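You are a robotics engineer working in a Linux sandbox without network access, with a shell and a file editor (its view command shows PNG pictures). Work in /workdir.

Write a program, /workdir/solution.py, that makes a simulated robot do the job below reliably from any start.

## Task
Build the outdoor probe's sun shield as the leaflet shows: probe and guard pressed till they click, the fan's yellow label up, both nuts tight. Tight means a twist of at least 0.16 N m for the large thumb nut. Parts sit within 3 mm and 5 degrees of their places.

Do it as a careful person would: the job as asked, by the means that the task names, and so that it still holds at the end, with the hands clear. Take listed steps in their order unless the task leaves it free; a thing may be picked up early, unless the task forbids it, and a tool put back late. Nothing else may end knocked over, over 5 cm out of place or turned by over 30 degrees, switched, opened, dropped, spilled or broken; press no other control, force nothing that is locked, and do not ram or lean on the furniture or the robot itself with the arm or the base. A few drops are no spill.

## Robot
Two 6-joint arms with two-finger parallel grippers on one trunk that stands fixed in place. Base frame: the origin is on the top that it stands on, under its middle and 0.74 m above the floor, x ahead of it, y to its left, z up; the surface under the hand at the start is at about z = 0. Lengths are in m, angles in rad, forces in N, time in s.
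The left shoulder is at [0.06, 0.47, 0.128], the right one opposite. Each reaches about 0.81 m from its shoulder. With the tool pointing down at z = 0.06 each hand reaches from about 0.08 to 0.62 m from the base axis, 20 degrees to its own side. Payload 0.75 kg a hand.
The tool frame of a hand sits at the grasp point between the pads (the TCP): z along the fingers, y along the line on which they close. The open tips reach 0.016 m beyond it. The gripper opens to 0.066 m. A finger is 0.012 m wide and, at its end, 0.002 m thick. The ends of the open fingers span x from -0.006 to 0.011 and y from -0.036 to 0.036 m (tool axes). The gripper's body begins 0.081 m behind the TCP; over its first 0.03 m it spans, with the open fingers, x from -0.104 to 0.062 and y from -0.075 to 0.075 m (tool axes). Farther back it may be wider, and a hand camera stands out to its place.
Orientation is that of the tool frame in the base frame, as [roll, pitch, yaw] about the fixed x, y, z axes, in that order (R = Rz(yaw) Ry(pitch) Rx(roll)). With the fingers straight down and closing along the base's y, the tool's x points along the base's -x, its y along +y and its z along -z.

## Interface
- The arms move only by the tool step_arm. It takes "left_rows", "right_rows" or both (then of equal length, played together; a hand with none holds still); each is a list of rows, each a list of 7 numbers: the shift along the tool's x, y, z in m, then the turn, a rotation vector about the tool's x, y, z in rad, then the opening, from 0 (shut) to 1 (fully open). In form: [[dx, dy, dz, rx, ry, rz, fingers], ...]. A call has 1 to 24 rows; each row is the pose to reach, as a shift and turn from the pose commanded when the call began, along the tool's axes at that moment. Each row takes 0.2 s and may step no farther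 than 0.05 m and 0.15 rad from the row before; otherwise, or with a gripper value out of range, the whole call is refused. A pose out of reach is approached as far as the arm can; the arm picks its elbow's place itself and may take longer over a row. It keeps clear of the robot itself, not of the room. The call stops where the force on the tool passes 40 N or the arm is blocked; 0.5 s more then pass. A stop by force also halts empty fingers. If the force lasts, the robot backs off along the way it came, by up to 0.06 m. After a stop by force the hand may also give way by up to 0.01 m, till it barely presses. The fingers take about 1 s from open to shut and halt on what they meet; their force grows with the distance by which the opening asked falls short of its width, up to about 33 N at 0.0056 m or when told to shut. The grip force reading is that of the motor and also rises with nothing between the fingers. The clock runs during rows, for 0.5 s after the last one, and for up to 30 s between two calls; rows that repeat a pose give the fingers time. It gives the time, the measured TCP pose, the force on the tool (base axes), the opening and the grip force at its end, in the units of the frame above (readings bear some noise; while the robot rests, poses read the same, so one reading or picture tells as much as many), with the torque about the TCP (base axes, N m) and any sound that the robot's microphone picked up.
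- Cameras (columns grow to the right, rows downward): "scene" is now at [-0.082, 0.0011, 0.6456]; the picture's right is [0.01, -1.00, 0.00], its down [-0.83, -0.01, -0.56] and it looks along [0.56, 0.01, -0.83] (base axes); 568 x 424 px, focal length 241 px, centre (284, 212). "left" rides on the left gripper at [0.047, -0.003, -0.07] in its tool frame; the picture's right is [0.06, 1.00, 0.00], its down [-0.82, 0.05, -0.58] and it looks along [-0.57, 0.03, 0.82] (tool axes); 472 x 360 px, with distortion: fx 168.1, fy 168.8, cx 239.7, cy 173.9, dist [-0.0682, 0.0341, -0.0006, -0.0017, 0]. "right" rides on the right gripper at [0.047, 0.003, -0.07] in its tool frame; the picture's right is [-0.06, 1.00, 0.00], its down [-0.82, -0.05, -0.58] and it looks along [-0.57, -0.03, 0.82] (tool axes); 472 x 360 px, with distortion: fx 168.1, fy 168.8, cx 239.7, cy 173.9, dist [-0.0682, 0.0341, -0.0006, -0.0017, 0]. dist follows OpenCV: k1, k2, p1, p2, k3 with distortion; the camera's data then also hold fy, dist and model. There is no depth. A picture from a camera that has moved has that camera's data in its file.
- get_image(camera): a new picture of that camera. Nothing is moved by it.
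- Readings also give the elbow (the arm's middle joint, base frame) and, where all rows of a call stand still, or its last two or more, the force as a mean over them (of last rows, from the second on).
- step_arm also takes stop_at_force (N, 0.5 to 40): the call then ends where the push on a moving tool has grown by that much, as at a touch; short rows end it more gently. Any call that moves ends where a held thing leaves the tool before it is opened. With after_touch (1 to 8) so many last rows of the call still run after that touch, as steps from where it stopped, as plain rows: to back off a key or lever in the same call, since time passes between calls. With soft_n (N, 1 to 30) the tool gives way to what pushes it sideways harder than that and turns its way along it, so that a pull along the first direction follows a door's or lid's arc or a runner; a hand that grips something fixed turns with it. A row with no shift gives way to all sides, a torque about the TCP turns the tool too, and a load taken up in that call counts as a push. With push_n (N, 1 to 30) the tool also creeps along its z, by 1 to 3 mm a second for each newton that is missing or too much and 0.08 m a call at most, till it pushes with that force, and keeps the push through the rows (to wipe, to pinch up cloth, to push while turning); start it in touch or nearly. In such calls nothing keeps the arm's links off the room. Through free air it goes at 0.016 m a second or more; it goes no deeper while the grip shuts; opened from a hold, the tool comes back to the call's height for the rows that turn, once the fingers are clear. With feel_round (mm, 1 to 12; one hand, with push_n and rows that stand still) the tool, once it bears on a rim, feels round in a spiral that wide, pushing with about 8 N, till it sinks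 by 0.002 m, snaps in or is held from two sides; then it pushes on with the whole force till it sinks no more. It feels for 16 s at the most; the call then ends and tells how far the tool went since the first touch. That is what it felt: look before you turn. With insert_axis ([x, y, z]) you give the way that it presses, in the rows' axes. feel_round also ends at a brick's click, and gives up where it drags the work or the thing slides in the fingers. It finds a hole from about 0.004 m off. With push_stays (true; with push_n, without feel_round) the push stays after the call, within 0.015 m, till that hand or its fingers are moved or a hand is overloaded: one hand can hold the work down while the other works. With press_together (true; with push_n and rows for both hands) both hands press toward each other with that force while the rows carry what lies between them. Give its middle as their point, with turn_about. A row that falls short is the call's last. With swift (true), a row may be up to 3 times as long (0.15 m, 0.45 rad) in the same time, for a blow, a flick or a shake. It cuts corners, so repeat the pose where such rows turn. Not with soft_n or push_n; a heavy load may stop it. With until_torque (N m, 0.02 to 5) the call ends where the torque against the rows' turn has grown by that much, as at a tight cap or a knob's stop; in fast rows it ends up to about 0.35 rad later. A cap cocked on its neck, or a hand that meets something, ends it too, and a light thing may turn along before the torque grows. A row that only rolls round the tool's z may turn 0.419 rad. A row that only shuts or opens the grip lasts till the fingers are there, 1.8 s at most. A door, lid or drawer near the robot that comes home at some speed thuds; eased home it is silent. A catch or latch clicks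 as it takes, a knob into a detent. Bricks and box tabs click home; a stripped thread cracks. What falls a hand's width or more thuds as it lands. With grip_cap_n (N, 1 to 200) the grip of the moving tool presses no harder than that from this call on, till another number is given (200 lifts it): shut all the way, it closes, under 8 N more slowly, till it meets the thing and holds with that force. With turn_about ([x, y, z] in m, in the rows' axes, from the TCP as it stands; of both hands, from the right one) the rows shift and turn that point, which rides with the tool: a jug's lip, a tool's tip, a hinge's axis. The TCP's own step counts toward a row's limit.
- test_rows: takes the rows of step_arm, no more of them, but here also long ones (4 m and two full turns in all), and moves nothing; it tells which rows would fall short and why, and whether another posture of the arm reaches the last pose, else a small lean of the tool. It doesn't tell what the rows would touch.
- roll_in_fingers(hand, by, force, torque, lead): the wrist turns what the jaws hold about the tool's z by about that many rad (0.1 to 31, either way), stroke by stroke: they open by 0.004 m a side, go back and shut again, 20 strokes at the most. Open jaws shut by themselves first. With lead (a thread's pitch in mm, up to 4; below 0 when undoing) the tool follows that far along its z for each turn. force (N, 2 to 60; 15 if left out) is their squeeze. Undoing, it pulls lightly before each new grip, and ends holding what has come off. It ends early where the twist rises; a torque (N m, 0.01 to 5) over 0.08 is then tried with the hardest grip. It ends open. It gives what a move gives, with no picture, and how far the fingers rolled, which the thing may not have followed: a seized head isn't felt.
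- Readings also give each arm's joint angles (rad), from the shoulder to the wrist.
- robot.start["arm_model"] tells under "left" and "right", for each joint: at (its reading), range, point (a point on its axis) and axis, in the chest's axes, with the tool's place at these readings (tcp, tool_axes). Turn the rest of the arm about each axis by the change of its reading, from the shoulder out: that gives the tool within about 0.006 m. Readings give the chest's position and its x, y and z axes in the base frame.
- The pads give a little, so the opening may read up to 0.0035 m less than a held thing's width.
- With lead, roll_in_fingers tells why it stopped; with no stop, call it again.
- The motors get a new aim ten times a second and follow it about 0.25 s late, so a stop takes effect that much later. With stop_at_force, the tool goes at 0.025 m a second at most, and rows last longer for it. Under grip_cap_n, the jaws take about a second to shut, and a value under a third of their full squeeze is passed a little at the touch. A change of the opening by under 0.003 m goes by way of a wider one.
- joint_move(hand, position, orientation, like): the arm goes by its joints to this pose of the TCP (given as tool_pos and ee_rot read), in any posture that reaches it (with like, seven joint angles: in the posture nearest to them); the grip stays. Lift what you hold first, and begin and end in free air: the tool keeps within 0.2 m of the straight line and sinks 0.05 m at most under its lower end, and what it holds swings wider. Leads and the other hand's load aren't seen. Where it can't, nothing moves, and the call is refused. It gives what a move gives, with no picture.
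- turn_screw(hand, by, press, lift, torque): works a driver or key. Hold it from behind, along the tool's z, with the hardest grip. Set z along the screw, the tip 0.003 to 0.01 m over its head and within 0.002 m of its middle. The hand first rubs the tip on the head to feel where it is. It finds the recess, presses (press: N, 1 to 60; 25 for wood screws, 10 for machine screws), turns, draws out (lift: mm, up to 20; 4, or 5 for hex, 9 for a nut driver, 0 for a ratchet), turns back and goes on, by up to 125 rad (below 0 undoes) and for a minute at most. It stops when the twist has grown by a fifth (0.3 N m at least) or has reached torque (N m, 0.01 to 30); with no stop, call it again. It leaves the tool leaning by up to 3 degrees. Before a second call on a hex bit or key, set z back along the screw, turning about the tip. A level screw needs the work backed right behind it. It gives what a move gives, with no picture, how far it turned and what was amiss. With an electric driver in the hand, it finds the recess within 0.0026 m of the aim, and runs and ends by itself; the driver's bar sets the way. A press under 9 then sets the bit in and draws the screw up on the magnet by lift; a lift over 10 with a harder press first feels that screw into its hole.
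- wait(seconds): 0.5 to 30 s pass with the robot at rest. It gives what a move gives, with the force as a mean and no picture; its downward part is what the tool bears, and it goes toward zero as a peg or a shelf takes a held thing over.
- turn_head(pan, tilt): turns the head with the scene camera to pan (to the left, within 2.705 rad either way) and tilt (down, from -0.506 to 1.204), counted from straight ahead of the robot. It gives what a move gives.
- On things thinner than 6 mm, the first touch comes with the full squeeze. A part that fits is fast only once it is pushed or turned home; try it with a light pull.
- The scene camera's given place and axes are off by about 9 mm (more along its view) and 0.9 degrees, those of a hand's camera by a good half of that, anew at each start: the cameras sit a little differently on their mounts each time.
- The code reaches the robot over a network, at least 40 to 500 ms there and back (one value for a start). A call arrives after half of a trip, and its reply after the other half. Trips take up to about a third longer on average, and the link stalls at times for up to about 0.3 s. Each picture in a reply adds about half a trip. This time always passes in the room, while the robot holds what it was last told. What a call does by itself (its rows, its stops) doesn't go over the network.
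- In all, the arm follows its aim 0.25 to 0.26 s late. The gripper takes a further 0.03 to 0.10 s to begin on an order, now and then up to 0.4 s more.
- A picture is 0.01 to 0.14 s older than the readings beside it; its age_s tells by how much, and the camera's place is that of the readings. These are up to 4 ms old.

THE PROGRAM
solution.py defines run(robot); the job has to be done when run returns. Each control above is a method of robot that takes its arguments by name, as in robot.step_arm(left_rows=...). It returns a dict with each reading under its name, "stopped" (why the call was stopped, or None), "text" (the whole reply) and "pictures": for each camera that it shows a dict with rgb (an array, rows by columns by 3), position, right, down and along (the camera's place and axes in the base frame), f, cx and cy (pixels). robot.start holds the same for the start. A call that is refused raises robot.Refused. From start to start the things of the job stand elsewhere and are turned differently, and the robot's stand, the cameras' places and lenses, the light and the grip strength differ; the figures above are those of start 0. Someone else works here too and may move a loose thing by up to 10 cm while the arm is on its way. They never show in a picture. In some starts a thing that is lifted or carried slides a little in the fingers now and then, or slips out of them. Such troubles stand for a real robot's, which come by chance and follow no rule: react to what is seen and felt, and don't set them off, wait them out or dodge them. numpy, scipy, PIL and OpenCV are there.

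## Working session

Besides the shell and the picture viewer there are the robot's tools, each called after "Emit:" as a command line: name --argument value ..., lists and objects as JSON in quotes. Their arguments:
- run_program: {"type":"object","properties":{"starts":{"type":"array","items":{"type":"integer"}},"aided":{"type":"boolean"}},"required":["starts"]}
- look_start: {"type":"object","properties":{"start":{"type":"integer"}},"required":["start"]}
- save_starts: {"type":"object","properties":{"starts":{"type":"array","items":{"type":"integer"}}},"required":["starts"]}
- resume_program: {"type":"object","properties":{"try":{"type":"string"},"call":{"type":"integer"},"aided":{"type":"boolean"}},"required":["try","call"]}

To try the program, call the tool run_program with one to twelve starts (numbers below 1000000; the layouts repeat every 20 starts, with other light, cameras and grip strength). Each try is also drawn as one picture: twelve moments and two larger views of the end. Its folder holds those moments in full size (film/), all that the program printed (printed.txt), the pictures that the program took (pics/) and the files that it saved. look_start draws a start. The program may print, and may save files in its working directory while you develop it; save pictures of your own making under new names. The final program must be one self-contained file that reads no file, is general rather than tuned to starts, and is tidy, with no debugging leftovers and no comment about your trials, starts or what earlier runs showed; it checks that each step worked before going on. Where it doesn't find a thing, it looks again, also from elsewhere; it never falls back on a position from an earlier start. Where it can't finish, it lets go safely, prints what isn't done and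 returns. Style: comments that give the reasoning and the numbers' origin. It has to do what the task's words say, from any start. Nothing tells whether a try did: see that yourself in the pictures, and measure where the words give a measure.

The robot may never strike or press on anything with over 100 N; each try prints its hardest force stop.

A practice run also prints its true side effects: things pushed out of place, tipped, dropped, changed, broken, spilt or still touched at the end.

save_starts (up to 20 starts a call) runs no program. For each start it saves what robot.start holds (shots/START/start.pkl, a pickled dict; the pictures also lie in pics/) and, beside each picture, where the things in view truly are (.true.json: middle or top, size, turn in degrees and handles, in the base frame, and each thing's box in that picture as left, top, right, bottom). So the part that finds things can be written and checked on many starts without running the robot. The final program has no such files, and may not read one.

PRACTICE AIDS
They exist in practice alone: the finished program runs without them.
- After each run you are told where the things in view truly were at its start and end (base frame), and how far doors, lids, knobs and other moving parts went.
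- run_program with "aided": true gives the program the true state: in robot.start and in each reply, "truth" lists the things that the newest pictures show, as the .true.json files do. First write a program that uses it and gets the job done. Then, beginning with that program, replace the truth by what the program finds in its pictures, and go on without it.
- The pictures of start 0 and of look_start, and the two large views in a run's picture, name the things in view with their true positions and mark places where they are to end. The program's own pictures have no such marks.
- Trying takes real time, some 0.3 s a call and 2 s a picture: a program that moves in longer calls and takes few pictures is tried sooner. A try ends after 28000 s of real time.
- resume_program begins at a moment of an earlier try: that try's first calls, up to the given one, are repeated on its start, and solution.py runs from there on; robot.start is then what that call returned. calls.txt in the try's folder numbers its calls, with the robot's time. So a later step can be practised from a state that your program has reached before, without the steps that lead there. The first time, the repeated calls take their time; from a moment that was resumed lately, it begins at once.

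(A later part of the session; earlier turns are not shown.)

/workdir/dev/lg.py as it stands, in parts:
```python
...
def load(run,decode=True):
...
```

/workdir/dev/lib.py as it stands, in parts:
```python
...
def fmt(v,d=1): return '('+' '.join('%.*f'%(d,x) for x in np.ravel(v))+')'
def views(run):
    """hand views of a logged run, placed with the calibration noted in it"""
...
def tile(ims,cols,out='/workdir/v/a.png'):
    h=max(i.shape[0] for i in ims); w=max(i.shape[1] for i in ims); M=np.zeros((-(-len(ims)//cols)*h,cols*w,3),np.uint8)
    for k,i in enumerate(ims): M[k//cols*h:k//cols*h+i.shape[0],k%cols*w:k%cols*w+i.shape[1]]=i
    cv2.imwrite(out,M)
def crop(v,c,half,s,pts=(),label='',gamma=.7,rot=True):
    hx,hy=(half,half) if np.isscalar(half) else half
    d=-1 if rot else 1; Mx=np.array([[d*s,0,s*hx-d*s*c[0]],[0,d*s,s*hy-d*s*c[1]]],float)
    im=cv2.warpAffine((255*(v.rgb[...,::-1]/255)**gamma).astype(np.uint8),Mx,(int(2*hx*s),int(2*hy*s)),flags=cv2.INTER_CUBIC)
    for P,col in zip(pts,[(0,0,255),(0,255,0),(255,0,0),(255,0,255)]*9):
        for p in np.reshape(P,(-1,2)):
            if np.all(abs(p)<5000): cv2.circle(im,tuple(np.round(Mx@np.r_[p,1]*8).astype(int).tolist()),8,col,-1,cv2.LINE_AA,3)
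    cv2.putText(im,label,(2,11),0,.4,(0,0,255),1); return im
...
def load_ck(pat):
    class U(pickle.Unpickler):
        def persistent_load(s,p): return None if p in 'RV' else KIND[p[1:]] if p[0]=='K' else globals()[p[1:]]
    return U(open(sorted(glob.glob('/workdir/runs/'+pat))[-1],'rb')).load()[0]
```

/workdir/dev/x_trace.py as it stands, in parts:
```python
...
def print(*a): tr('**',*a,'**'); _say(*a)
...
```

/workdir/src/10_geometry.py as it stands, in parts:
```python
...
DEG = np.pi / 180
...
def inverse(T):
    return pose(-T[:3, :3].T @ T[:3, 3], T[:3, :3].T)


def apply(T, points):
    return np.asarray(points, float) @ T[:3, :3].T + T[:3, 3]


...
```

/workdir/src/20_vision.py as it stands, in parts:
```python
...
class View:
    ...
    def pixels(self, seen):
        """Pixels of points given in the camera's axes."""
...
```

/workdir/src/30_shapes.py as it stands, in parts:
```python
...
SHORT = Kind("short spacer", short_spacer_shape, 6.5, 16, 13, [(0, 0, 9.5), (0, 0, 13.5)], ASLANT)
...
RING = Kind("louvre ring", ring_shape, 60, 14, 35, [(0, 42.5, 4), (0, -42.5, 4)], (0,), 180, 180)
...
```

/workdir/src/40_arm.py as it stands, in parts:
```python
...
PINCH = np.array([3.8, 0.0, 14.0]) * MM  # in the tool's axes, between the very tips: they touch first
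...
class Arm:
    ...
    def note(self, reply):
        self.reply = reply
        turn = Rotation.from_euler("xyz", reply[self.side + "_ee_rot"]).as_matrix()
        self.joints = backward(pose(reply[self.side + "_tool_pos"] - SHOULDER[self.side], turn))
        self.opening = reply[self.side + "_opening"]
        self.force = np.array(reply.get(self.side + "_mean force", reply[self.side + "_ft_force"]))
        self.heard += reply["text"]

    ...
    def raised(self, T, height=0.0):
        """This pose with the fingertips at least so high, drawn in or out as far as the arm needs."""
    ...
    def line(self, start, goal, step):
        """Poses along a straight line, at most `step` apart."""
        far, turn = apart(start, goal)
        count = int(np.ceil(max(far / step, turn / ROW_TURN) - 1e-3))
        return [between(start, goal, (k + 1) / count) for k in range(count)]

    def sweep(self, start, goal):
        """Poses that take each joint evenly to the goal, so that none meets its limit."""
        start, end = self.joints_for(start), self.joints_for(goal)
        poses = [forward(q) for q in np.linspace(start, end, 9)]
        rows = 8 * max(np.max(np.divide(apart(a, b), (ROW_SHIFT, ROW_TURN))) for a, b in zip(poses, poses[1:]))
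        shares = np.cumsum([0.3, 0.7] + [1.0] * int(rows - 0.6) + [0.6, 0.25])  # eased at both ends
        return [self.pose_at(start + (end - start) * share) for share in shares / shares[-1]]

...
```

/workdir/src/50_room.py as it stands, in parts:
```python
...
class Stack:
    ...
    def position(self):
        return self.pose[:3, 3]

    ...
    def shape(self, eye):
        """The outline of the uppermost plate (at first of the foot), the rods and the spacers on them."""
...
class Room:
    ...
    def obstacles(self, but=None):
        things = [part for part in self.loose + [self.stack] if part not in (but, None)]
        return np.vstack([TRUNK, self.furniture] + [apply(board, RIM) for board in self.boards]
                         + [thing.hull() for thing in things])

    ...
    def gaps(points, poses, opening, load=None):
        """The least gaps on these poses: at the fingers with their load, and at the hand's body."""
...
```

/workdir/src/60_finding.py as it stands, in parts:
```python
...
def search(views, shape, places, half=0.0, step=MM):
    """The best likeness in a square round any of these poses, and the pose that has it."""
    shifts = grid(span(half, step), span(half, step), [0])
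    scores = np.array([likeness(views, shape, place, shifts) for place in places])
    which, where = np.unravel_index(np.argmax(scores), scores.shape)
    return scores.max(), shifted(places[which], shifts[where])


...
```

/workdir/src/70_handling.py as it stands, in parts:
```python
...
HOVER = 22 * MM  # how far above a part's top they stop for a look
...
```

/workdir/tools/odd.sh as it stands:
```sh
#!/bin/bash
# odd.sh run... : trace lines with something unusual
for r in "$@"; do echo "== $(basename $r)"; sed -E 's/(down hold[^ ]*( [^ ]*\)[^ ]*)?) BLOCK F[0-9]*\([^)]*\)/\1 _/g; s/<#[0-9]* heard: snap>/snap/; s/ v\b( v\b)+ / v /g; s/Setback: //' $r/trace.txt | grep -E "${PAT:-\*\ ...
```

```bash
cd /workdir; tools/odd.sh runs/028_*; ls runs/028_start123 | head -40
```

```text
== 028_start120
    run_down #539 stk83 at_nut81 v S3 S3 S3 <#558 stopped in row 13 (left hand): the held thing left the tool; the commanded pose is now the measured one> S1@1.2 True TRUE(-1.4 -0.0 0.4)T0
    pull_tight #741 stk69 at_nut75 v r6/3 p6 r24/14 r33/25 r37/29 p0 True TRUE(-0.7 -0.0 -0.0)T0 stk73 ** sim 1504 s, 760 calls ** ** real 3695 s cpu 82 s **
== 028_start123
11 fan deck #364 [L0#364 loc97 v o44.2] <#371 stopped in row 23 (left hand): the held thing left the tool; the commanded pose is now the measured one> ** the arm was stopped on its way ** ** Setback: the fan deck has slipped out of the fingers **
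11 fan deck #372 anc0 SURVEY#409 7/7 stk17(-10 -6 0) [L30#412 <#413 stopped in row 13 (left hand): the force on the tool passed its limit at 60 N > ** the arm was stopped on its way **
11 fan deck #414 anc1 SURVEY#452 7/7 stk13(-4 -2 0) ** no fan deck is found that a hand can take **
11 fan deck #456 SURVEY#492 7/7 stk10 ** no fan deck is found that a hand can take **
11 fan deck #496 SURVEY#532 7/7 stk14(-6 9 0) ** no fan deck is found that a hand can take ** ** CRASH Setback('too many setbacks') [('run', 1895), ('build', 1787), ('persist', 1783)] ** ** real 1935 s cpu 128 s **
== 028_start124
6 short spa #209 [R30#209 loc83 v o11.2] down hold54(-3 0 -2) BLOCK F8(2.0 0.6 1.9) [L30#226 loc2 ** the short spacer is not where it was **
10 short spa #425 ** no short spacer is found that a hand can take **
10 short spa #426 SURVEY#462 8/8 stk90 ** no short spacer is found that a hand can take **
10 short spa #586 SURVEY#622 8/8 stk89 ** no short spacer is found that a hand can take ** ** CRASH Setback('too many setbacks') [('run', 1895), ('build', 1787), ('persist', 1783)] ** ** real 2093 s cpu 188 s **
== 028_start125
    pull_tight #681 stk82 at_nut85 v r2/-2 p6 r42/35 r44/37 p0 True stk82 ** sim 1623 s, 699 calls ** ** real 3581 s cpu 75 s **
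== 028_start126
0 probe #1 anc1 anc0 SURVEY#45 18/18 stk85 ** no probe is found that a hand can take **
9 short spa #323 [R30#323 loc93 v o11.8] down hold97 v [L30#337 loc100 v o11.8] hold100 stk70 tip0 BLOCK F-4(4.5 -168.1 23.0) v(2.3 -168.1 0.2) hold97 stk97 tip0 v(-202.2 -167.4 -6.9) v(-202.2 -167.4 0.1) hold97 stk97 tip0 v(-150.8 -76.0 -2.2) v(-218.7 -170.1 0.6) hold97 stk96 tip0 v(-149.3 -77.4 -0.1) v(-216.7 -171.2 0.5) hold97 stk96 tip0 v(-149.9 -75.6 -4.4) v(-217.4 -168.5 0.8) ** the short spacer does not go on 
9 short spa #387 [L30#387 ** there is no free way for the hand **
9 short spa #390 [L30#390 loc89 BLOCK F2(-67.2 135.1 210.2) ** the fingers do not get hold of the short spacer **
9 short spa #398 [L30#398 loc85 BLOCK F5(-282.1 140.9 4.6) ** the fingers do not get hold of the short spacer ** ** CRASH Setback('too many setbacks') [('run', 1895), ('build', 1787), ('persist', 1783)] ** ** real 1521 s cpu 96 s **
== 028_start127
    pull_tight #697 stk76 at_nut91 v r3/0 p6 r28/15 r15/7 r8/-1 r17/10 r41/32 r42/36 p0 True TRUE(-0.0 0.1 -0.0)T0 stk75 ** sim 1366 s, 719 calls ** ** real 3300 s cpu 93 s **
== 028_start128
1 probe gua #70 [R30#70 loc44 ** the probe guard is not where it was **
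1 probe gua #74 SURVEY#111 17/17 stk86 [R30#114 loc47 ** the probe guard is not where it was **
1 probe gua #118 SURVEY#155 17/17 stk85 [R30#158 loc53 v o11.8] down hold88(3 -0 -0)t9 BLOCK F6(18.7 16.3 20.1) [L30#172 loc8 ** the probe guard is not where it was **
4 short spa #289 [L30#289 loc80 BLOCK F8(0.9 0.2 1.3) ** the fingers do not get hold of the short spacer **
7 short spa #371 [R30#371 loc96 v o11.8] down hold93(-1 -0 -2) v(-6.5 10.5 -0.3) <#380 stopped in row 1 (right hand): the force on the tool passed its limit at 46 N > [L30#381 anc1 loc96 v o11.4] hold69 stk77 tip64(2 -0 0) v |#406 stk83 sit100 ok TRUE(-0.4 -0.1 0.2)T0
    pull_tight #961 stk82 at_nut93 v r7/0 p6 r9/6 r6/3 r21/14 r37/29 r40/31 p0 True stk84 ** sim 2084 s, 982 calls ** ** real 4403 s cpu 151 s **
== 028_start135
2 louvre ri #93 [L0#93 loc84 v o33.0] hold54(-1 1 -0) v BLOCK F8(1.0 -0.1 5.9) ** the louvre ring does not go on ** down hold76 v
4 short spa #163 [L30#163 loc9 ** the short spacer is not where it was **
5 louvre ri #231 [L0#231 loc99 v(-1.2 -0.6 -0.1) o32.7] hold27 ** the louvre ring does not go on ** down hold33(-0 1 3) BLOCK F17(0.5 -0.9 2.9)
9 short spa #368 [R30#368 ** there is no free way for the hand **
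10 short spa #416 [R30#416 ** there is no free way for the hand ** ** CRASH Setback('too many setbacks') [('run', 1895), ('build', 1787), ('persist', 1783)] ** ** real 1596 s cpu 112 s **
calls.txt
ck_1.1_0.3251_1_0.pkl
ck_1025.7_0.3182_496_11.pkl
ck_159.6_0.3956_77_1.pkl
ck_238.1_0.3942_117_2.pkl
ck_285.9_0.3950_141_3.pkl
ck_334.6_0.3944_165_4.pkl
ck_385.8_0.3955_191_5.pkl
ck_426.5_0.3954_215_6.pkl
ck_466.9_0.3944_238_7.pkl
ck_510.1_0.3946_261_8.pkl
ck_551.4_0.3951_285_9.pkl
ck_630.5_0.3943_324_10.pkl
ck_718.4_0.3944_364_11.pkl
ck_734.1_0.3971_372_11.pkl
ck_837.9_0.4243_414_11.pkl
ck_932.9_0.3175_456_11.pkl
film
film.png
log.pkl
pics
printed.txt
solution.py
trace.txt
```

```bash
cd /workdir; PAT='run_down|pull_t' W=260 tools/odd.sh runs/028_start12[0578]
```

```text
== 028_start120
    run_down #539 stk83 at_nut81 v S3 S3 S3 <#558 stopped in row 13 (left hand): the held thing left the tool; the commanded pose is now the measured one> S1@1.2 True TRUE(-1.4 -0.0 0.4)T0
    pull_tight #561 anc1 stk80(-3 -3 0) at_nut80 v r9/5 p6 r8/5 r9/4 r11/0 r9/4 r9/6 r11/4 r10/4 r9/1 r7/5 r10/1 r4/4 p0 False TRUE(-0.4 -0.0 0.4)T0
    run_down #586 stk79 at_nut77 v S3 S4 False TRUE(-1.4 -0.0 0.2)T0
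    run_down #603 stk82(-1 -2 0) at_nut80 v <#611 tq> S4@2.8 True TRUE(-2.2 -0.0 -0.0)T0
    pull_tight #614 anc0 stk81(-2 -1 0) at_nut75 v(-2.0 -0.2 0.2) r6/1 p6 r28/26 r33/21 r31/20 r35/27 r29/23 r28/20 r29/24 r31/24 r23/19 r26/18 r23/16 r13/8 r5/1 r20/18 r32/32 r29/27 r36/26 r39/29 p0 True TRUE(-0.9 -0.1 -0.0)T0
    run_down #669 stk79 at_nut93 v S5 False TRUE(-0.5 0.2 -0.1)T0
    run_down #680 stk76(4 4 0) at_nut79 v S5 False TRUE(-0.6 0.1 -0.2)T0
    run_down #691 stk79(4 5 -0) at_nut89 v S2 S2 S2 S2 <#716 tq> S2@1.5 True TRUE(-2.1 0.0 -0.0)T0
    pull_tight #719 anc1 stk75(2 3 0) at_nut90 v r7/5 p6 r26/18 r24/14 r19/15 r21/12 r11/6 r20/11 r33/27 r35/31 r37/32 p0 True TRUE(-0.3 0.0 -0.0)T0
    pull_tight #741 stk69 at_nut75 v r6/3 p6 r24/14 r33/25 r37/29 p0 True TRUE(-0.7 -0.0 -0.0)T0 stk73 ** sim 1504 s, 760 calls ** ** real 3695 s cpu 82 s **
== 028_start125
    run_down #492 stk84 at_nut85 v S5 False
    run_down #505 stk76(-2 -2 -0) at_nut79 v S3 S5 False
    run_down #521 stk83(-2 -2 0) at_nut81 v S4 False
    run_down #556 stk85(-2 -1 0) at_nut87 v(-1.0 -0.7 0.7) <#564 tq> S9@1.5 True
    pull_tight #567 anc1 stk86(-4 -2 0) at_nut91 v r3/1 p6 r39/31 r40/28 p0 True
    run_down #620 stk82 at_nut92 v S3 S3 S3 S3 S5 False
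    run_down #646 stk77(2 6 0) at_nut91 v S3 <#659 tq> S2@1.3 True
    pull_tight #662 anc1 stk81(3 3 -0) at_nut91 v r5/0 p6 r21/11 r8/-1 r27/23 r37/23 r36/27 p0 True
    pull_tight #681 stk82 at_nut85 v r2/-2 p6 r42/35 r44/37 p0 True stk82 ** sim 1623 s, 699 calls ** ** real 3581 s cpu 75 s **
== 028_start127
    run_down #548 stk73 at_nut90 v S5 False TRUE(-0.7 0.1 -0.1)T0
    run_down #559 stk73(5 5 0) at_nut82 v S3 S3 S3 S3 S3 <#588 tq> S4@1.2 True TRUE(-1.7 0.0 -0.0)T0
    pull_tight #591 anc0 stk73(3 5 -0) at_nut84 v r7/2 p6 r6/3 r11/15 r39/31 r42/35 p0 True TRUE(1.1 0.1 -0.0)T0
    run_down #629 stk78 at_nut87 v(-1.0 -0.1 -2.6) S4 False TRUE(-1.6 -0.0 -0.1)T0
    run_down #640 stk79(-2 -1 -0) at_nut84 v S3 S4 False TRUE(-1.6 -0.0 0.7)T0
    run_down #656 stk75(-1 -3 0) at_nut84 v S3 S3 S3 <#677 tq> S3@1.6 True TRUE(-2.4 -0.0 -0.0)T0
    pull_tight #680 anc1 stk79(-1 -1 -0) at_nut89 v r5/-1 p6 r34/29 r36/31 p0 True TRUE(-1.1 -0.0 -0.0)T0
    pull_tight #697 stk76 at_nut91 v r3/0 p6 r28/15 r15/7 r8/-1 r17/10 r41/32 r42/36 p0 True TRUE(-0.0 0.1 -0.0)T0 stk75 ** sim 1366 s, 719 calls ** ** real 3300 s cpu 93 s **
== 028_start128
    run_down #715 stk82 at_nut96 v S2 S2 S2 S3 S2 S2 <#749 tq> S2@1.3 True
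    pull_tight #752 anc0 stk85(3 4 0) at_nut88 v r5/1 p6 r12/11 r33/21 r31/24 r39/27 p0 True
    run_down #809 stk83 at_nut72 v S1 S5 False
    run_down #824 stk85(-2 -2 0) at_nut80 v(0.4 0.9 -3.0) S4 False
    run_down #836 stk86(-2 -1 0) at_nut77 v S3 S4 False
    run_down #853 stk83(-1 -2 0) at_nut79 v S1 <#866 tq> S1@1.4 True
    pull_tight #869 anc0 stk83 at_nut77 v r6/-1 p6 r-5/-7 r7/3 r14/7 r17/10 r16/9 r14/12 r19/13 r16/12 r13/15 r13/14 p0 False
    run_down #894 stk84 at_nut76 v <#903 tq> S0@-2.7 True
    pull_tight #906 anc2 stk86 at_nut76 v r4/1 p6 r16/9 r9/5 r6/8 r21/13 r18/13 r16/13 r18/11 r19/14 r20/19 r22/21 r25/17 r25/16 p0 False
    run_down #931 stk86 at_nut78 v <#940 tq> S0@-2.7 True
    pull_tight #943 anc0 stk83 at_nut79 v r5/-3 p6 r16/5 r11/2 r7/4 r30/19 r38/30 p0 True
    pull_tight #961 stk82 at_nut93 v r7/0 p6 r9/6 r6/3 r21/14 r37/29 r40/31 p0 True stk84 ** sim 2084 s, 982 calls ** ** real 4403 s cpu 151 s **
```

```bash
cd /workdir; cat dev/tr.py; grep -n "^9 " runs/028_start126/trace.txt | cut -c1-900; python dev/tr.py runs/028_start126 337 352 2>&1 | cut -c1-260
```

```text
# tr.py run from to : trace of calls
exec(open('/workdir/dev/lib.py').read())
L=lg.load(sys.argv[1],False); a,b=int(sys.argv[2]),int(sys.argv[3])
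class R: start=L[0][2]
A={s:Arm(R,s) for s in MOUNT}; n=0
for name,kw,o in L[1:]:
    if name=='note':
        if kw['tag']=='cal': A[kw['side']].errors.value=kw['errors'].copy(); A[kw['side']].mount.change.value=kw['mount'].copy()
        elif a<=n<=b and len(sys.argv)<5: print('   note',kw['tag'],kw.get('kind',''))
        continue
    n+=1
    if 'left_tool_pos' in o:
        for x in A.values(): x.note(o)
    if not a<=n<=b: continue
    if len(sys.argv)>4 and not o.get('stopped'): continue
    s=kw.get('hand') or ('left' if 'left_rows' in kw else 'right' if 'right_rows' in kw else None)
    if s:
        x=A[s]; T=x.pose
        print(n,'%.0f'%o['time_s'],s[0],len(kw.get(s+'_rows',[])),fmt(apply(T,PINCH)*1e3),'h%.0f l%.0f'%(np.arctan2(-T[0,1],T[1,1])/DEG,180-tilt_of(T)/DEG),'o%.1f'%(x.opening*1e3),'F',fmt(x.force,0),'Tz%.2f'%o[s+'_ft_torque'][2],extra(o)[:200])
    else: print(n,name,list(kw.values()))
12:9 short spa #323 [R30#323 loc93 v o11.8] down hold97 v [L30#337 loc100 v o11.8] hold100 stk70 tip0 BLOCK F-4(4.5 -168.1 23.0) v(2.3 -168.1 0.2) hold97 stk97 tip0 v(-202.2 -167.4 -6.9) v(-202.2 -167.4 0.1) hold97 stk97 tip0 v(-150.8 -76.0 -2.2) v(-218.7 -170.1 0.6) hold97 stk96 tip0 v(-149.3 -77.4 -0.1) v(-216.7 -171.2 0.5) hold97 stk96 tip0 v(-149.9 -75.6 -4.4) v(-217.4 -168.5 0.8) ** Setback: the short spacer does not go on ** down hold73 BLOCK F2(-127.5 9.3 21.9)
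13:9 short spa #387 [L30#387 ** Setback: there is no free way for the hand **
14:9 short spa #388 [L30#388 ** Setback: there is no free way for the hand **
15:9 short spa #389 [L30#389 ** Setback: there is no free way for the hand **
16:9 short spa #390 [L30#390 loc89 BLOCK F2(-67.2 135.1 210.2) ** Setback: the fingers do not get hold of the short spacer **
17:9 short spa #398 [L30#398 loc85 BLOCK F5(-282.1 140.9 4.6) ** Setback: the fingers do not get hold of the short spacer ** ** CRASH Setback('too many setbacks') [('run', 1895), ('build', 1787), ('persist', 1783)] ** ** real 1521 s cpu 96 s **
Traceback (most recent call last):
  File "/workdir/dev/tr.py", line 3, in <module>
    L=lg.load(sys.argv[1],False); a,b=int(sys.argv[2]),int(sys.argv[3])
  File "/workdir/dev/lg.py", line 3, in load
    if not run.startswith(('/','.')): run=glob.glob('/workdir/runs/'+run)[0]
                                          ~~~~~~~~~~~~~~~~~~~~~~~~~~~~~~~^^^
IndexError: list index out of range
```

```bash
cd /workdir; cat dev/lg.py; python dev/tr.py 028_start126 336 356 2>&1 | cut -c1-260; python - <<'E'
import sys; sys.path.insert(0,'dev'); import lg, numpy as np
L=[l for l in lg.load('028_start126',False) if l[0]!='note']
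for n in range(336,356):
    name,kw,o=L[n]; print(n,name,o.get('left_joint angles'))
E
```

```text
import pickle,cv2,glob
def load(run,decode=True):
    if not run.startswith(('/','.')): run=glob.glob('/workdir/runs/'+run)[0]
    f=open(run+'/log.pkl','rb'); out=[]
    while True:
        try: n,kw,o=pickle.load(f)
        except Exception: break
        if decode:
            for p in o.get('pictures',{}).values(): p['rgb']=cv2.imdecode(p['rgb'],1)
        out.append((n,kw,o))
    return out
336 737 r 1 (150.7 9.8 8.6) h105 l33 o23.8 F (-1 0 2) Tz-0.02 
337 739 r 5 (151.0 7.2 30.9) h105 l32 o23.8 F (0 1 -3) Tz0.04 
338 746 r 24 (363.8 -393.8 247.2) h19 l6 o23.8 F (5 0 2) Tz-0.04 
339 748 r 7 (335.4 -470.4 227.6) h0 l1 o23.8 F (4 0 3) Tz0.01 
340 754 l 24 (259.2 74.0 152.8) h179 l24 o65.5 F (-4 6 -2) Tz-0.01 
341 758 l 13 (150.5 8.9 39.2) h135 l30 o65.5 F (-1 -1 2) Tz-0.03 
   note take None
342 get_image ['left']
343 760 l 4 (149.8 11.0 20.4) h135 l30 o24.3 F (-0 -2 2) Tz-0.04 
344 761 l 4 (149.6 11.5 13.2) h135 l30 o24.3 F (-0 -1 2) Tz0.02 
345 763 l 4 (150.1 10.8 8.9) h135 l30 o24.3 F (1 -1 2) Tz0.00 
346 764 l 1 (150.1 11.0 8.7) h135 l30 o11.8 F (0 -1 3) Tz0.02 
347 768 l 24 (146.5 23.6 178.7) h135 l30 o11.8 F (-2 5 -3) Tz0.09 left hand out of reach, approached as far as the arm can: row 8 (row 8: joint 5 at its end (1 is at the shoulder); short by 0.013 m and 0.0 rad)
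348 769 l 11 (148.9 16.1 180.6) h142 l30 o11.8 F (-2 7 -4) Tz0.13 left hand out of reach, approached as far as the arm can: row 2 (row 2: joint 5 at its end (1 is at the shoulder); short by 0.01 m and 0.122 rad)
   note start_on short spacer
349 get_image ['left']
350 771 l 6 (148.4 12.9 179.2) h143 l30 o11.8 F (-3 9 -4) Tz0.16 left hand out of reach, approached as far as the arm can: row 1 (row 1: joint 5 at its end (1 is at the shoulder); short by 0.041 m and 0.0 rad)
351 772 l 2 (147.4 14.4 149.4) h143 l32 o11.8 F (2 -11 2) Tz-0.06 
352 773 l 3 (145.4 15.0 180.2) h143 l30 o11.8 F (-2 8 -2) Tz0.14 left hand out of reach, approached as far as the arm can: row 1 (row 1: joint 5 at its end (1 is at the shoulder); short by 0.015 m and 0.017 rad)
353 777 l 11 (226.1 161.4 172.1) h143 l32 o11.8 F (4 -6 2) Tz-0.02 
   note start_on short spacer
354 get_image ['left']
355 780 l 6 (147.0 183.1 159.9) h141 l31 o11.8 F (1 -4 1) Tz-0.01 
356 782 l 7 (38.1 187.0 149.3) h140 l31 o11.8 F (1 -5 0) Tz-0.07 
336 step_arm [0.017, -0.279, 0.0, 1.822, -0.026, 1.55, 0.087]
337 step_arm [0.017, -0.279, 0.0, 1.822, -0.026, 1.55, 0.087]
338 step_arm [0.017, -0.281, 0.0, 1.822, -0.026, 1.55, 0.087]
339 step_arm [0.017, -0.281, 0.0, 1.822, -0.028, 1.55, 0.087]
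340 step_arm [1.037, 0.585, 0.0, 0.972, 0.187, 1.899, -1.967]
341 step_arm [1.292, 0.848, 0.0, 0.911, 0.223, 1.799, -2.55]
342 get_image None
343 step_arm [1.292, 0.864, 0.0, 0.949, 0.222, 1.752, -2.569]
344 step_arm [1.292, 0.867, 0.0, 0.965, 0.22, 1.731, -2.573]
345 step_arm [1.292, 0.874, 0.0, 0.965, 0.218, 1.723, -2.574]
346 step_arm [1.292, 0.876, 0.0, 0.967, 0.218, 1.723, -2.574]
347 step_arm [1.293, 0.764, 0.0, 0.6, 0.274, 2.18, -2.436]
348 step_arm [1.274, 0.787, 0.0, 0.55, 0.326, 2.176, -2.299]
349 get_image None
350 step_arm [1.274, 0.799, 0.0, 0.532, 0.333, 2.176, -2.288]
351 step_arm [1.274, 0.794, 0.0, 0.656, 0.318, 2.101, -2.327]
352 step_arm [1.274, 0.791, 0.0, 0.552, 0.347, 2.176, -2.29]
353 step_arm [1.004, 0.344, 0.0, 1.346, 0.154, 1.944, -2.688]
354 get_image None
355 step_arm [1.154, 0.155, 0.0, 1.655, 0.197, 1.789, -2.599]
```

```bash
cd /workdir; python - <<'E'
import sys,glob,re; sys.path.insert(0,'dev'); import lg, numpy as np
for run in sorted(glob.glob('runs/02[68]_*')):
    L=[l for l in lg.load('./'+run,False) if l[0]!='note']
    hits=[(n,re.search(r'(left|right) hand out of reach.*',o['text']).group(0)) for n,(name,kw,o) in enumerate(L) if 'out of reach' in o.get('text','')]
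    print(run,len(L),len(hits),[(n,t[:5]+t[55:170]) for n,t in hits[:2]])
print([ (j['range']) for j in L[0][2]['arm_model']['left']['joints']] if 'joints' in L[0][2]['arm_model']['left'] else L[0][2]['arm_model']['left'])
E
cat runs/028_start124/trace.txt | sed -n '7,10p' | cut -c1-500;  cat runs/028_start135/trace.txt | cut -c1-330
```

```text
runs/026_start101 632 0 []
runs/026_start102 734 0 []
runs/026_start103 294 0 []
runs/026_start112 795 0 []
runs/026_start113 850 0 []
runs/026_start117 307 0 []
runs/028_start120 761 0 []
runs/028_start123 536 0 []
runs/028_start124 626 0 []
runs/028_start125 700 0 []
runs/028_start126 411 11 [(347, 'left n: row 8 (row 8: joint 5 at its end (1 is at the shoulder); short by 0.013 m and 0.0 rad)'), (348, 'left n: row 2 (row 2: joint 5 at its end (1 is at the shoulder); short by 0.01 m and 0.122 rad)')]
runs/028_start127 720 0 []
runs/028_start128 983 1 [(172, "rightan: row 1 (row 1: the arm can't take that pose from this posture; short by 0.007 m and 0.017 rad)")]
runs/028_start135 417 0 []
{'at': [0.86376, 0.03299, 0.0, 1.36188, -0.0007, 1.76069, 0.85975], 'range': [[-3.05433, 3.05433], [-1.81514, 1.22173], [0.0, 0.0], [0.03491, 3.10669], [-3.05433, 3.05433], [-1.8326, 2.19911], [-3.05433, 3.05433]], 'point': [[0.06, 0.47, -0.048], [0.06, 0.47, 0.0], [0.06, 0.47, 0.0], [0.1051, 0.4172, 0.2979], [0.233, 0.2675, 0.3329], [0.2969, 0.1927, 0.3504], [0.296, 0.1938, 0.2457]], 'axis': [[0.0, 0.0, -1.0], [0.7603, 0.6496, 0.0], [0.0, 0.0, 0.0], [0.7603, 0.6496, 0.0], [-0.6395, 0.7486, -0.1751], [0.7602, 0.6496, 0.0006], [0.0086, -0.011, 0.9999]], 'slides': [False, False, False, False, False, False, False], 'tcp': [0.2953, 0.1949, 0.1507], 'tool_axes': [[-1.0, 0.003, 0.0078], [0.0031, 0.9999, 0.0109], [-0.0078, 0.011, -0.9999]]}
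5 louvre ri #186 [L0#186 loc95 v o32.6] hold80(-2 1 -0) v v v v |#206 stk96 sit90 ok TRUE(0.0 1.0 0.2)T0y0
6 short spa #209 [R30#209 loc83 v o11.2] down hold54(-3 0 -2) BLOCK F8(2.0 0.6 1.9) [L30#226 loc2 ** Setback: the short spacer is not where it was **
6 short spa #231 SURVEY#268 12/12 stk94 [R30#271 loc81 v o11.7] down hold90 v [L30#287 loc100 v o11.7] hold83 stk94 tip89 v v v v |#311 stk93 sit100 ok TRUE(0.4 0.2 0.2)T0
7 short spa #314 [R30#314 loc100 v o11.9] down hold100 BLOCK F7(1.8 -0.3 1.0) [L30#331 loc98 v o11.9] hold100 stk83 tip89 v v v v(0.9 -0.8 0.6) |#353 stk89 sit100 ok TRUE(0.6 -0.2 0.2)T0

0 probe #1 anc0 anc1 SURVEY#45 18/18 stk81 [L30#48 loc83 v o10.5] hold84 stk68 v BLOCK F9(0.3 0.1 2.3) v p6 <#65 heard: snap> p9 p0 |#68 stk82 sit78t2 ok TRUE(-1.0 0.0 -0.0)T3
1 probe gua #71 [L30#71 loc95 v o12.0] hold100 stk86 tip69t3 v v v <#87 heard: snap> p6 p0 |#90 stk82 sit49(-0 0 -2)t2 ok TRUE(0.0 0.0 0.5)T1
2 louvre ri #93 [L0#93 loc84 v o33.0] hold54(-1 1 -0) v BLOCK F8(1.0 -0.1 5.9) ** Setback: the louvre ring does not go on ** down hold76 v
2 louvre ri #117 [L0#117 loc100 v o32.7] hold72 v v v v |#136 stk88 sit100 ok TRUE(0.0 -0.0 0.6)T0y0
3 short spa #139 [L30#139 loc100 v(-1.2 -1.3 -1.2) o11.7] hold83 stk87 tip64 v v v v |#160 stk86 sit100 ok TRUE(0.6 -0.6 0.6)T0
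4 short spa #163 [L30#163 loc9 ** Setback: the short spacer is not where it was **
4 short spa #166 SURVEY#203 14/14 stk85 [L30#206 loc100 v o11.7] hold82 stk90 tip79 v(0.5 -1.1 -1.0) v v v |#228 stk86 sit100 ok TRUE(0.4 -0.4 0.6)T0
5 louvre ri #231 [L0#231 loc99 v(-1.2 -0.6 -0.1) o32.7] hold27 ** Setback: the louvre ring does not go on ** down hold33(-0 1 3) BLOCK F17(0.5 -0.9 2.9)
5 louvre ri #249 [L0#249 loc98 v o32.7] hold62(-1 1 -0) v v v v |#268 stk85 sit92 ok TRUE(0.0 -1.0 0.2)T0y0
6 short spa #271 [L42#271 loc93 v(-0.2 -1.4 -0.1) o12.0] hold81 stk79 tip71 v BLOCK F10(3.1 0.6 5.0) hold81 stk79 tip86 v v v v |#300 stk87 sit100 ok TRUE(0.8 -0.6 0.2)T0
7 short spa #303 [R30#303 loc100 v o12.0] down hold100 v(-0.2 1.3 -0.3) [L30#318 loc96 v o12.0] hold84 stk83 tip79 v v v v |#340 stk83 sit100 ok TRUE(0.2 -0.4 0.2)T0
8 louvre ri #343 [L0#343 loc97 v o32.7] hold67 v v BLOCK F9(0.8 -0.2 3.6) p3 wig-5.8 v v |#365 stk78 sit94 ok TRUE(1.0 -1.0 0.8)T0y0
9 short spa #368 [R30#368 ** Setback: there is no free way for the hand **
9 short spa #370 [R30#370 loc100 v o11.7] down hold93 v [L30#384 loc96 v o11.4] hold83 stk82 tip90 v v v v(-1.2 -0.3 0.4) |#407 stk76 sit100 ok TRUE(0.2 -0.7 -0.2)T0
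10 short spa #410 [R30#410 ** Setback: there is no free way for the hand **
10 short spa #412 [R30#412 ** Setback: there is no free way for the hand **
10 short spa #413 [R30#413 ** Setback: there is no free way for the hand **
10 short spa #414 [R30#414 ** Setback: there is no free way for the hand **
10 short spa #415 [R30#415 ** Setback: there is no free way for the hand **
10 short spa #416 [R30#416 ** Setback: there is no free way for the hand ** ** CRASH Setback('too many setbacks') [('run', 1895), ('build', 1787), ('persist', 1783)] ** ** real 1596 s cpu 112 s **
```

```bash
cd /workdir; export OMP_NUM_THREADS=1; cat > /tmp/a.py <<'E'
exec(open('/workdir/dev/lib.py').read())
b=load_ck('028_start135/ck_*_412_10.pkl')
room=b.room; arm=b.right
print([(p.kind.name,fmt(p.position*1e3,0)) for p in room.loose], fmt(room.stack.position*1e3,0))
part=[p for p in room.loose if p.kind is SHORT][0]
g=part.failed[0]; kind=SHORT
goal=arm.raised(g.pose, part.position[2] + kind.height + HOVER)
points=room.obstacles()
print('goal',fmt(apply(goal,PINCH)*1e3), g.turn/DEG,g.lean/DEG, 'arm at',fmt(arm.goal[:3,3]*1e3), arm.fingers, arm.opening)
def gap_along(*poses):
    fine = [poses[0]] + [T for a, b in zip(poses, poses[1:]) for T in arm.line(a, b, 0.015)]
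    return room.gaps(points, fine, max(arm.opening, arm.fingers))*1e3
for height in (0.07, 0.11, 0.15, 0.19, 0.22):
    up, over = arm.raised(arm.goal, height), arm.raised(goal, height)
    print(height,fmt(apply(over,PINCH)*1e3),gap_along(goal),gap_along(goal,over),gap_along(arm.goal,up),gap_along(up,*arm.sweep(up,over)))
V=[v for v in views('028_start135') if v.tag in('start_on','set_down') and v.note['kind']=='louvre ring']
ims=[]
for v in V[:6]:
    rel=inverse(v.arm.mount.pose)@v.note['hold']; e=RING.shape(inverse(rel)[:3,3])
    ims.append(crop(v,(236,180),(236,180),1,[v.pixels(apply(rel,e[:,:3]))],str(v.n),gamma=1))
tile(ims,3)
E
python /tmp/a.py
```

```text
[('fan deck', '(423 310 5)'), ('roof', '(426 -86 5)'), ('short spacer', '(300 -310 0)'), ('fan', '(300 -223 5)'), ('thumb nut', '(111 -126 0)'), ('thumb nut', '(249 68 0)'), ('long spacer', '(169 -144 0)'), ('long spacer', '(227 -214 5)')] (435 105 0)
goal (300.0 -309.6 38.0) 270.0 29.999999999999996 arm at (340.0 -470.0 237.8) 0.066 0.0237
0.07 (300.0 -309.6 70.0) [  7.2  25.0] [  3.5  25.0] [ 25.0  25.0] [ -1.5  25.0]
0.11 (300.0 -309.6 110.0) [  7.2  25.0] [  2.7  25.0] [ 25.0  25.0] [ 23.0  25.0]
0.15 (300.0 -309.6 150.0) [  7.2  25.0] [  2.5  25.0] [ 25.0  25.0] [ 25.0  25.0]
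0.19 (300.0 -309.6 190.0) [  7.2  25.0] [  2.6  25.0] [ 25.0  25.0] [ 25.0  25.0]
0.22 (300.0 -309.6 220.0) [  7.2  25.0] [  2.5  25.0] [ 25.0  25.0] [ 25.0  25.0]
```

View /workdir/v/a.png

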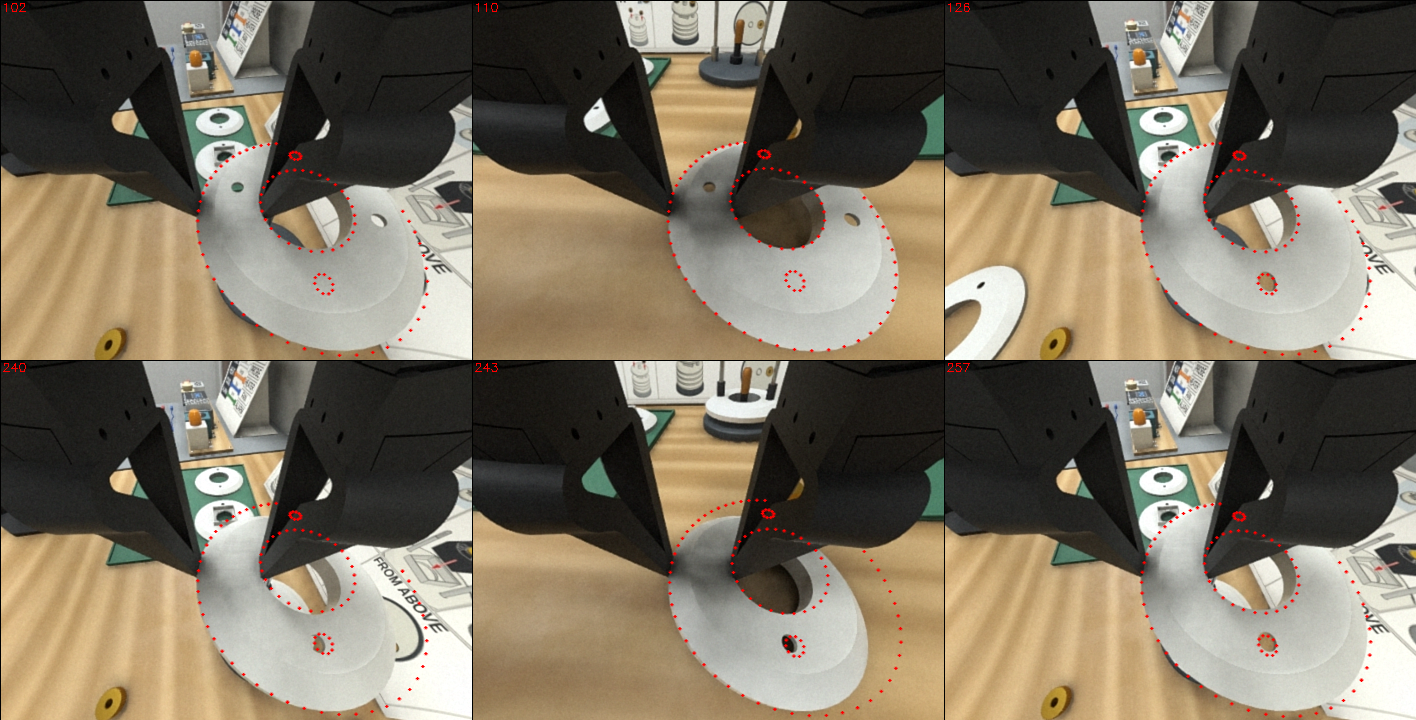

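```bash
cd /workdir; for r in runs/02[68]_*; do echo -n "$(basename $r): "; python - $r <<'E'
import re,sys
out=[]
for l in open(sys.argv[1]+'/trace.txt'):
    for m in re.finditer(r'hold(\d+)(\([^)]*\))?(t\d+)?',l):
        d=max(abs(float(x)) for x in m.group(2)[1:-1].split()) if m.group(2) else 0
        if int(m.group(1))<55 or d>=3 or m.group(3): out.append(l[:9].replace(' ','')+':'+m.group(0)[4:])
print(' '.join(out)[:400])
E
done; python dev/tr.py 028_start123 369 372; grep -n "left the tool" runs/026_start103/trace.txt | cut -c1-200; python - <<'E'
import sys,glob,re; sys.path.insert(0,'dev'); import lg, numpy as np
for run in sorted(glob.glob('runs/02[68]_*')):
    L=[l for l in lg.load('./'+run,False) if l[0]!='note']
    print(run[5:], [ '%s %.0f'%(s,np.median([o[s+'_grip_force'] for n,k,o in L if o.get(s+'_grip_force',0)>12] or [0])) for s in('left','right')],end='; ')
E
```

```text
026_start101: 10short:100(-3 -1 2)t13 12fan#4:49(-1 -0 1) 13longs:62t5
026_start102: 
026_start103: 2louvre:69(1 0 -6)t6 2louvre:95(0 0 -10)t10 2louvre:31
026_start112: 0probe#:87t5 1probeg:86(1 -0 -1)t4 17thumb:84(-1 -0 -4)
026_start113: 
026_start117: 
028_start120: 
028_start123: 
028_start124: 6shorts:54(-3 0 -2)
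028_start125: 14longs:72t3
028_start126: 
028_start127: 1probeg:81t4
028_start128: 1probeg:88(3 -0 -0)t9
028_start135: 2louvre:54(-1 1 -0) 5louvre:27 5louvre:33(-0 1 3)
369 726 l 4 (424.0 250.7 24.6) h-91 l0 o58.3 F (0 0 2) Tz-0.05 
370 728 l 1 (424.2 250.4 24.1) h-91 l0 o44.2 F (-1 1 4) Tz0.07 
371 733 l 23 (397.9 73.9 170.5) h-8 l1 o0.0 F (-0 -0 -1) Tz-0.03 stopped in row 23 (left hand): the held thing left the tool; the commanded pose is now the measured one
372 wait [0.5]
4:2 louvre ri #119 [L0#119 loc100 v o32.5] <#126 stopped in row 20 (left hand): the held thing left the tool; the commanded pose is now the measured one> ** Setback: the arm was stopped on its way ** 
026_start101 ['left 33', 'right 33']; 026_start102 ['left 26', 'right 26']; 026_start103 ['left 33', 'right 33']; 026_start112 ['left 26', 'right 26']; 026_start113 ['left 33', 'right 33']; 026_start117 ['left 33', 'right 0']; 028_start120 ['left 22', 'right 22']; 028_start123 ['left 31', 'right 31']; 028_start124 ['left 33', 'right 33']; 028_start125 ['left 33', 'right 33']; 028_start126 ['left 29', 'right 29']; 028_start127 ['left 29', 'right 29']; 028_start128 ['left 23', 'right 23']; 028_start135 ['left 22', 'right 22']; 
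```

```bash
cd /workdir; export OMP_NUM_THREADS=1; python dev/tr.py 028_start128 158 173 | cut -c1-200; python dev/tr.py 028_start128 375 381 | cut -c1-200; python dev/tr.py 028_start124 213 226 | cut -c1-200; cat > /tmp/a.py <<'E'
exec(open('/workdir/dev/lib.py').read())
ims=[]
for run,lo,hi in (('028_start128',70,75),('028_start128',158,178),('028_start128',371,380),('028_start124',209,231)):
    for v in views(run):
        if lo<=v.n<=hi: ims.append(crop(v,(236,180),(236,180),.75,[],run[-3:]+' %d %s'%(v.n,v.tag),gamma=.8))
tile(ims,3)
E
python /tmp/a.py
```

```text
158 get_image ['left']
159 394 l 19 (335.4 469.5 227.8) h0 l1 o65.8 F (4 -1 2) Tz0.01 
160 398 r 21 (460.1 -299.9 46.9) h-90 l30 o65.9 F (1 2 2) Tz-0.05 
   note take None
161 get_image ['right']
162 400 r 4 (460.5 -304.9 26.3) h-90 l30 o23.8 F (1 0 2) Tz-0.08 
163 402 r 4 (459.9 -305.3 17.0) h-90 l30 o23.8 F (0 1 2) Tz-0.05 
164 404 r 5 (459.8 -305.4 13.0) h-90 l30 o23.8 F (1 1 3) Tz-0.06 
165 405 r 1 (459.7 -305.6 12.8) h-90 l30 o11.8 F (0 1 2) Tz-0.04 
166 411 r 24 (258.7 -75.0 139.3) h35 l19 o11.8 F (2 6 0) Tz-0.02 
167 415 r 15 (159.1 -38.7 38.9) h75 l30 o11.8 F (0 2 3) Tz0.03 
   note set_down sintered probe guard
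168 get_image ['right']
169 417 r 4 (163.8 -37.2 25.2) h74 l39 o11.8 F (-1 1 2) Tz-0.06 
170 418 r 3 (148.8 -19.0 34.4) h77 l45 o11.8 F (-2 -1 6) Tz-0.04 
171 419 r 1 (148.8 -20.1 31.0) h77 l45 o23.8 F (-0 1 3) Tz-0.01 
172 420 r 6 (147.7 -22.3 25.3) h78 l44 o23.8 F (-2 -5 16) Tz-0.16 right hand out of reach, approached as far as the arm can: row 1 (row 1: the arm can't take that pose from this posture; short by 0.00
173 427 r 24 (349.8 -443.4 219.7) h5 l5 o23.8 F (0 0 -2) Tz0.00 
375 get_image ['right']
376 855 r 20 (92.9 -248.3 9.6) h166 l31 o24.3 F (1 1 2) Tz0.12 
377 857 r 1 (92.8 -248.6 9.3) h166 l31 o11.8 F (0 0 3) Tz0.02 
378 861 r 18 (118.5 -13.9 5.9) h107 l30 o11.8 F (-1 -11 25) Tz0.01 
   note set_down short spacer
379 get_image ['right']
380 863 r 1 (116.3 -15.0 6.4) h107 l29 o18.2 F (-2 -12 28) Tz-0.05 stops so far: 1, the hardest at 46 N | stopped in row 1 (right hand): the force on the tool passed its limit at 46 N (the readings ar
381 865 r 5 (116.5 -12.4 37.4) h107 l30 o24.2 F (0 1 -3) Tz-0.06 stops so far: 1, the hardest at 46 N
213 413 r 4 (233.8 -281.5 25.4) h-75 l30 o24.4 F (1 2 2) Tz-0.07 
214 414 r 4 (233.7 -281.4 17.9) h-75 l30 o24.4 F (0 0 1) Tz-0.04 
215 416 r 4 (233.8 -281.9 14.6) h-75 l30 o24.4 F (-0 0 2) Tz-0.08 
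216 417 r 1 (233.5 -280.4 16.1) h-74 l30 o11.2 F (-0 1 8) Tz-0.01 
217 422 r 24 (152.9 -66.7 52.7) h68 l14 o11.2 F (-1 -3 1) Tz0.06 
218 426 r 13 (131.5 19.7 38.1) h120 l29 o11.2 F (0 0 2) Tz0.05 
   note set_down short spacer
219 get_image ['right']
220 427 r 4 (130.6 17.3 15.8) h121 l28 o11.2 F (-1 -1 1) Tz-0.03 
221 429 r 5 (130.5 18.8 12.8) h121 l28 o11.2 F (0 -0 2) Tz0.05 
222 430 r 2 (130.5 19.3 9.9) h121 l28 o11.2 F (1 2 2) Tz0.08 
223 431 r 3 (130.7 20.0 9.6) h121 l29 o11.2 F (0 -1 6) Tz0.09 
224 432 r 2 (130.7 20.5 9.6) h121 l29 o11.2 F (1 -0 8) Tz0.10 
225 433 r 1 (131.3 19.8 9.3) h121 l28 o24.2 F (0 -1 -0) Tz-0.04 
226 435 r 5 (130.7 16.8 23.9) h121 l28 o24.2 F (-1 0 -3) Tz-0.09 
```

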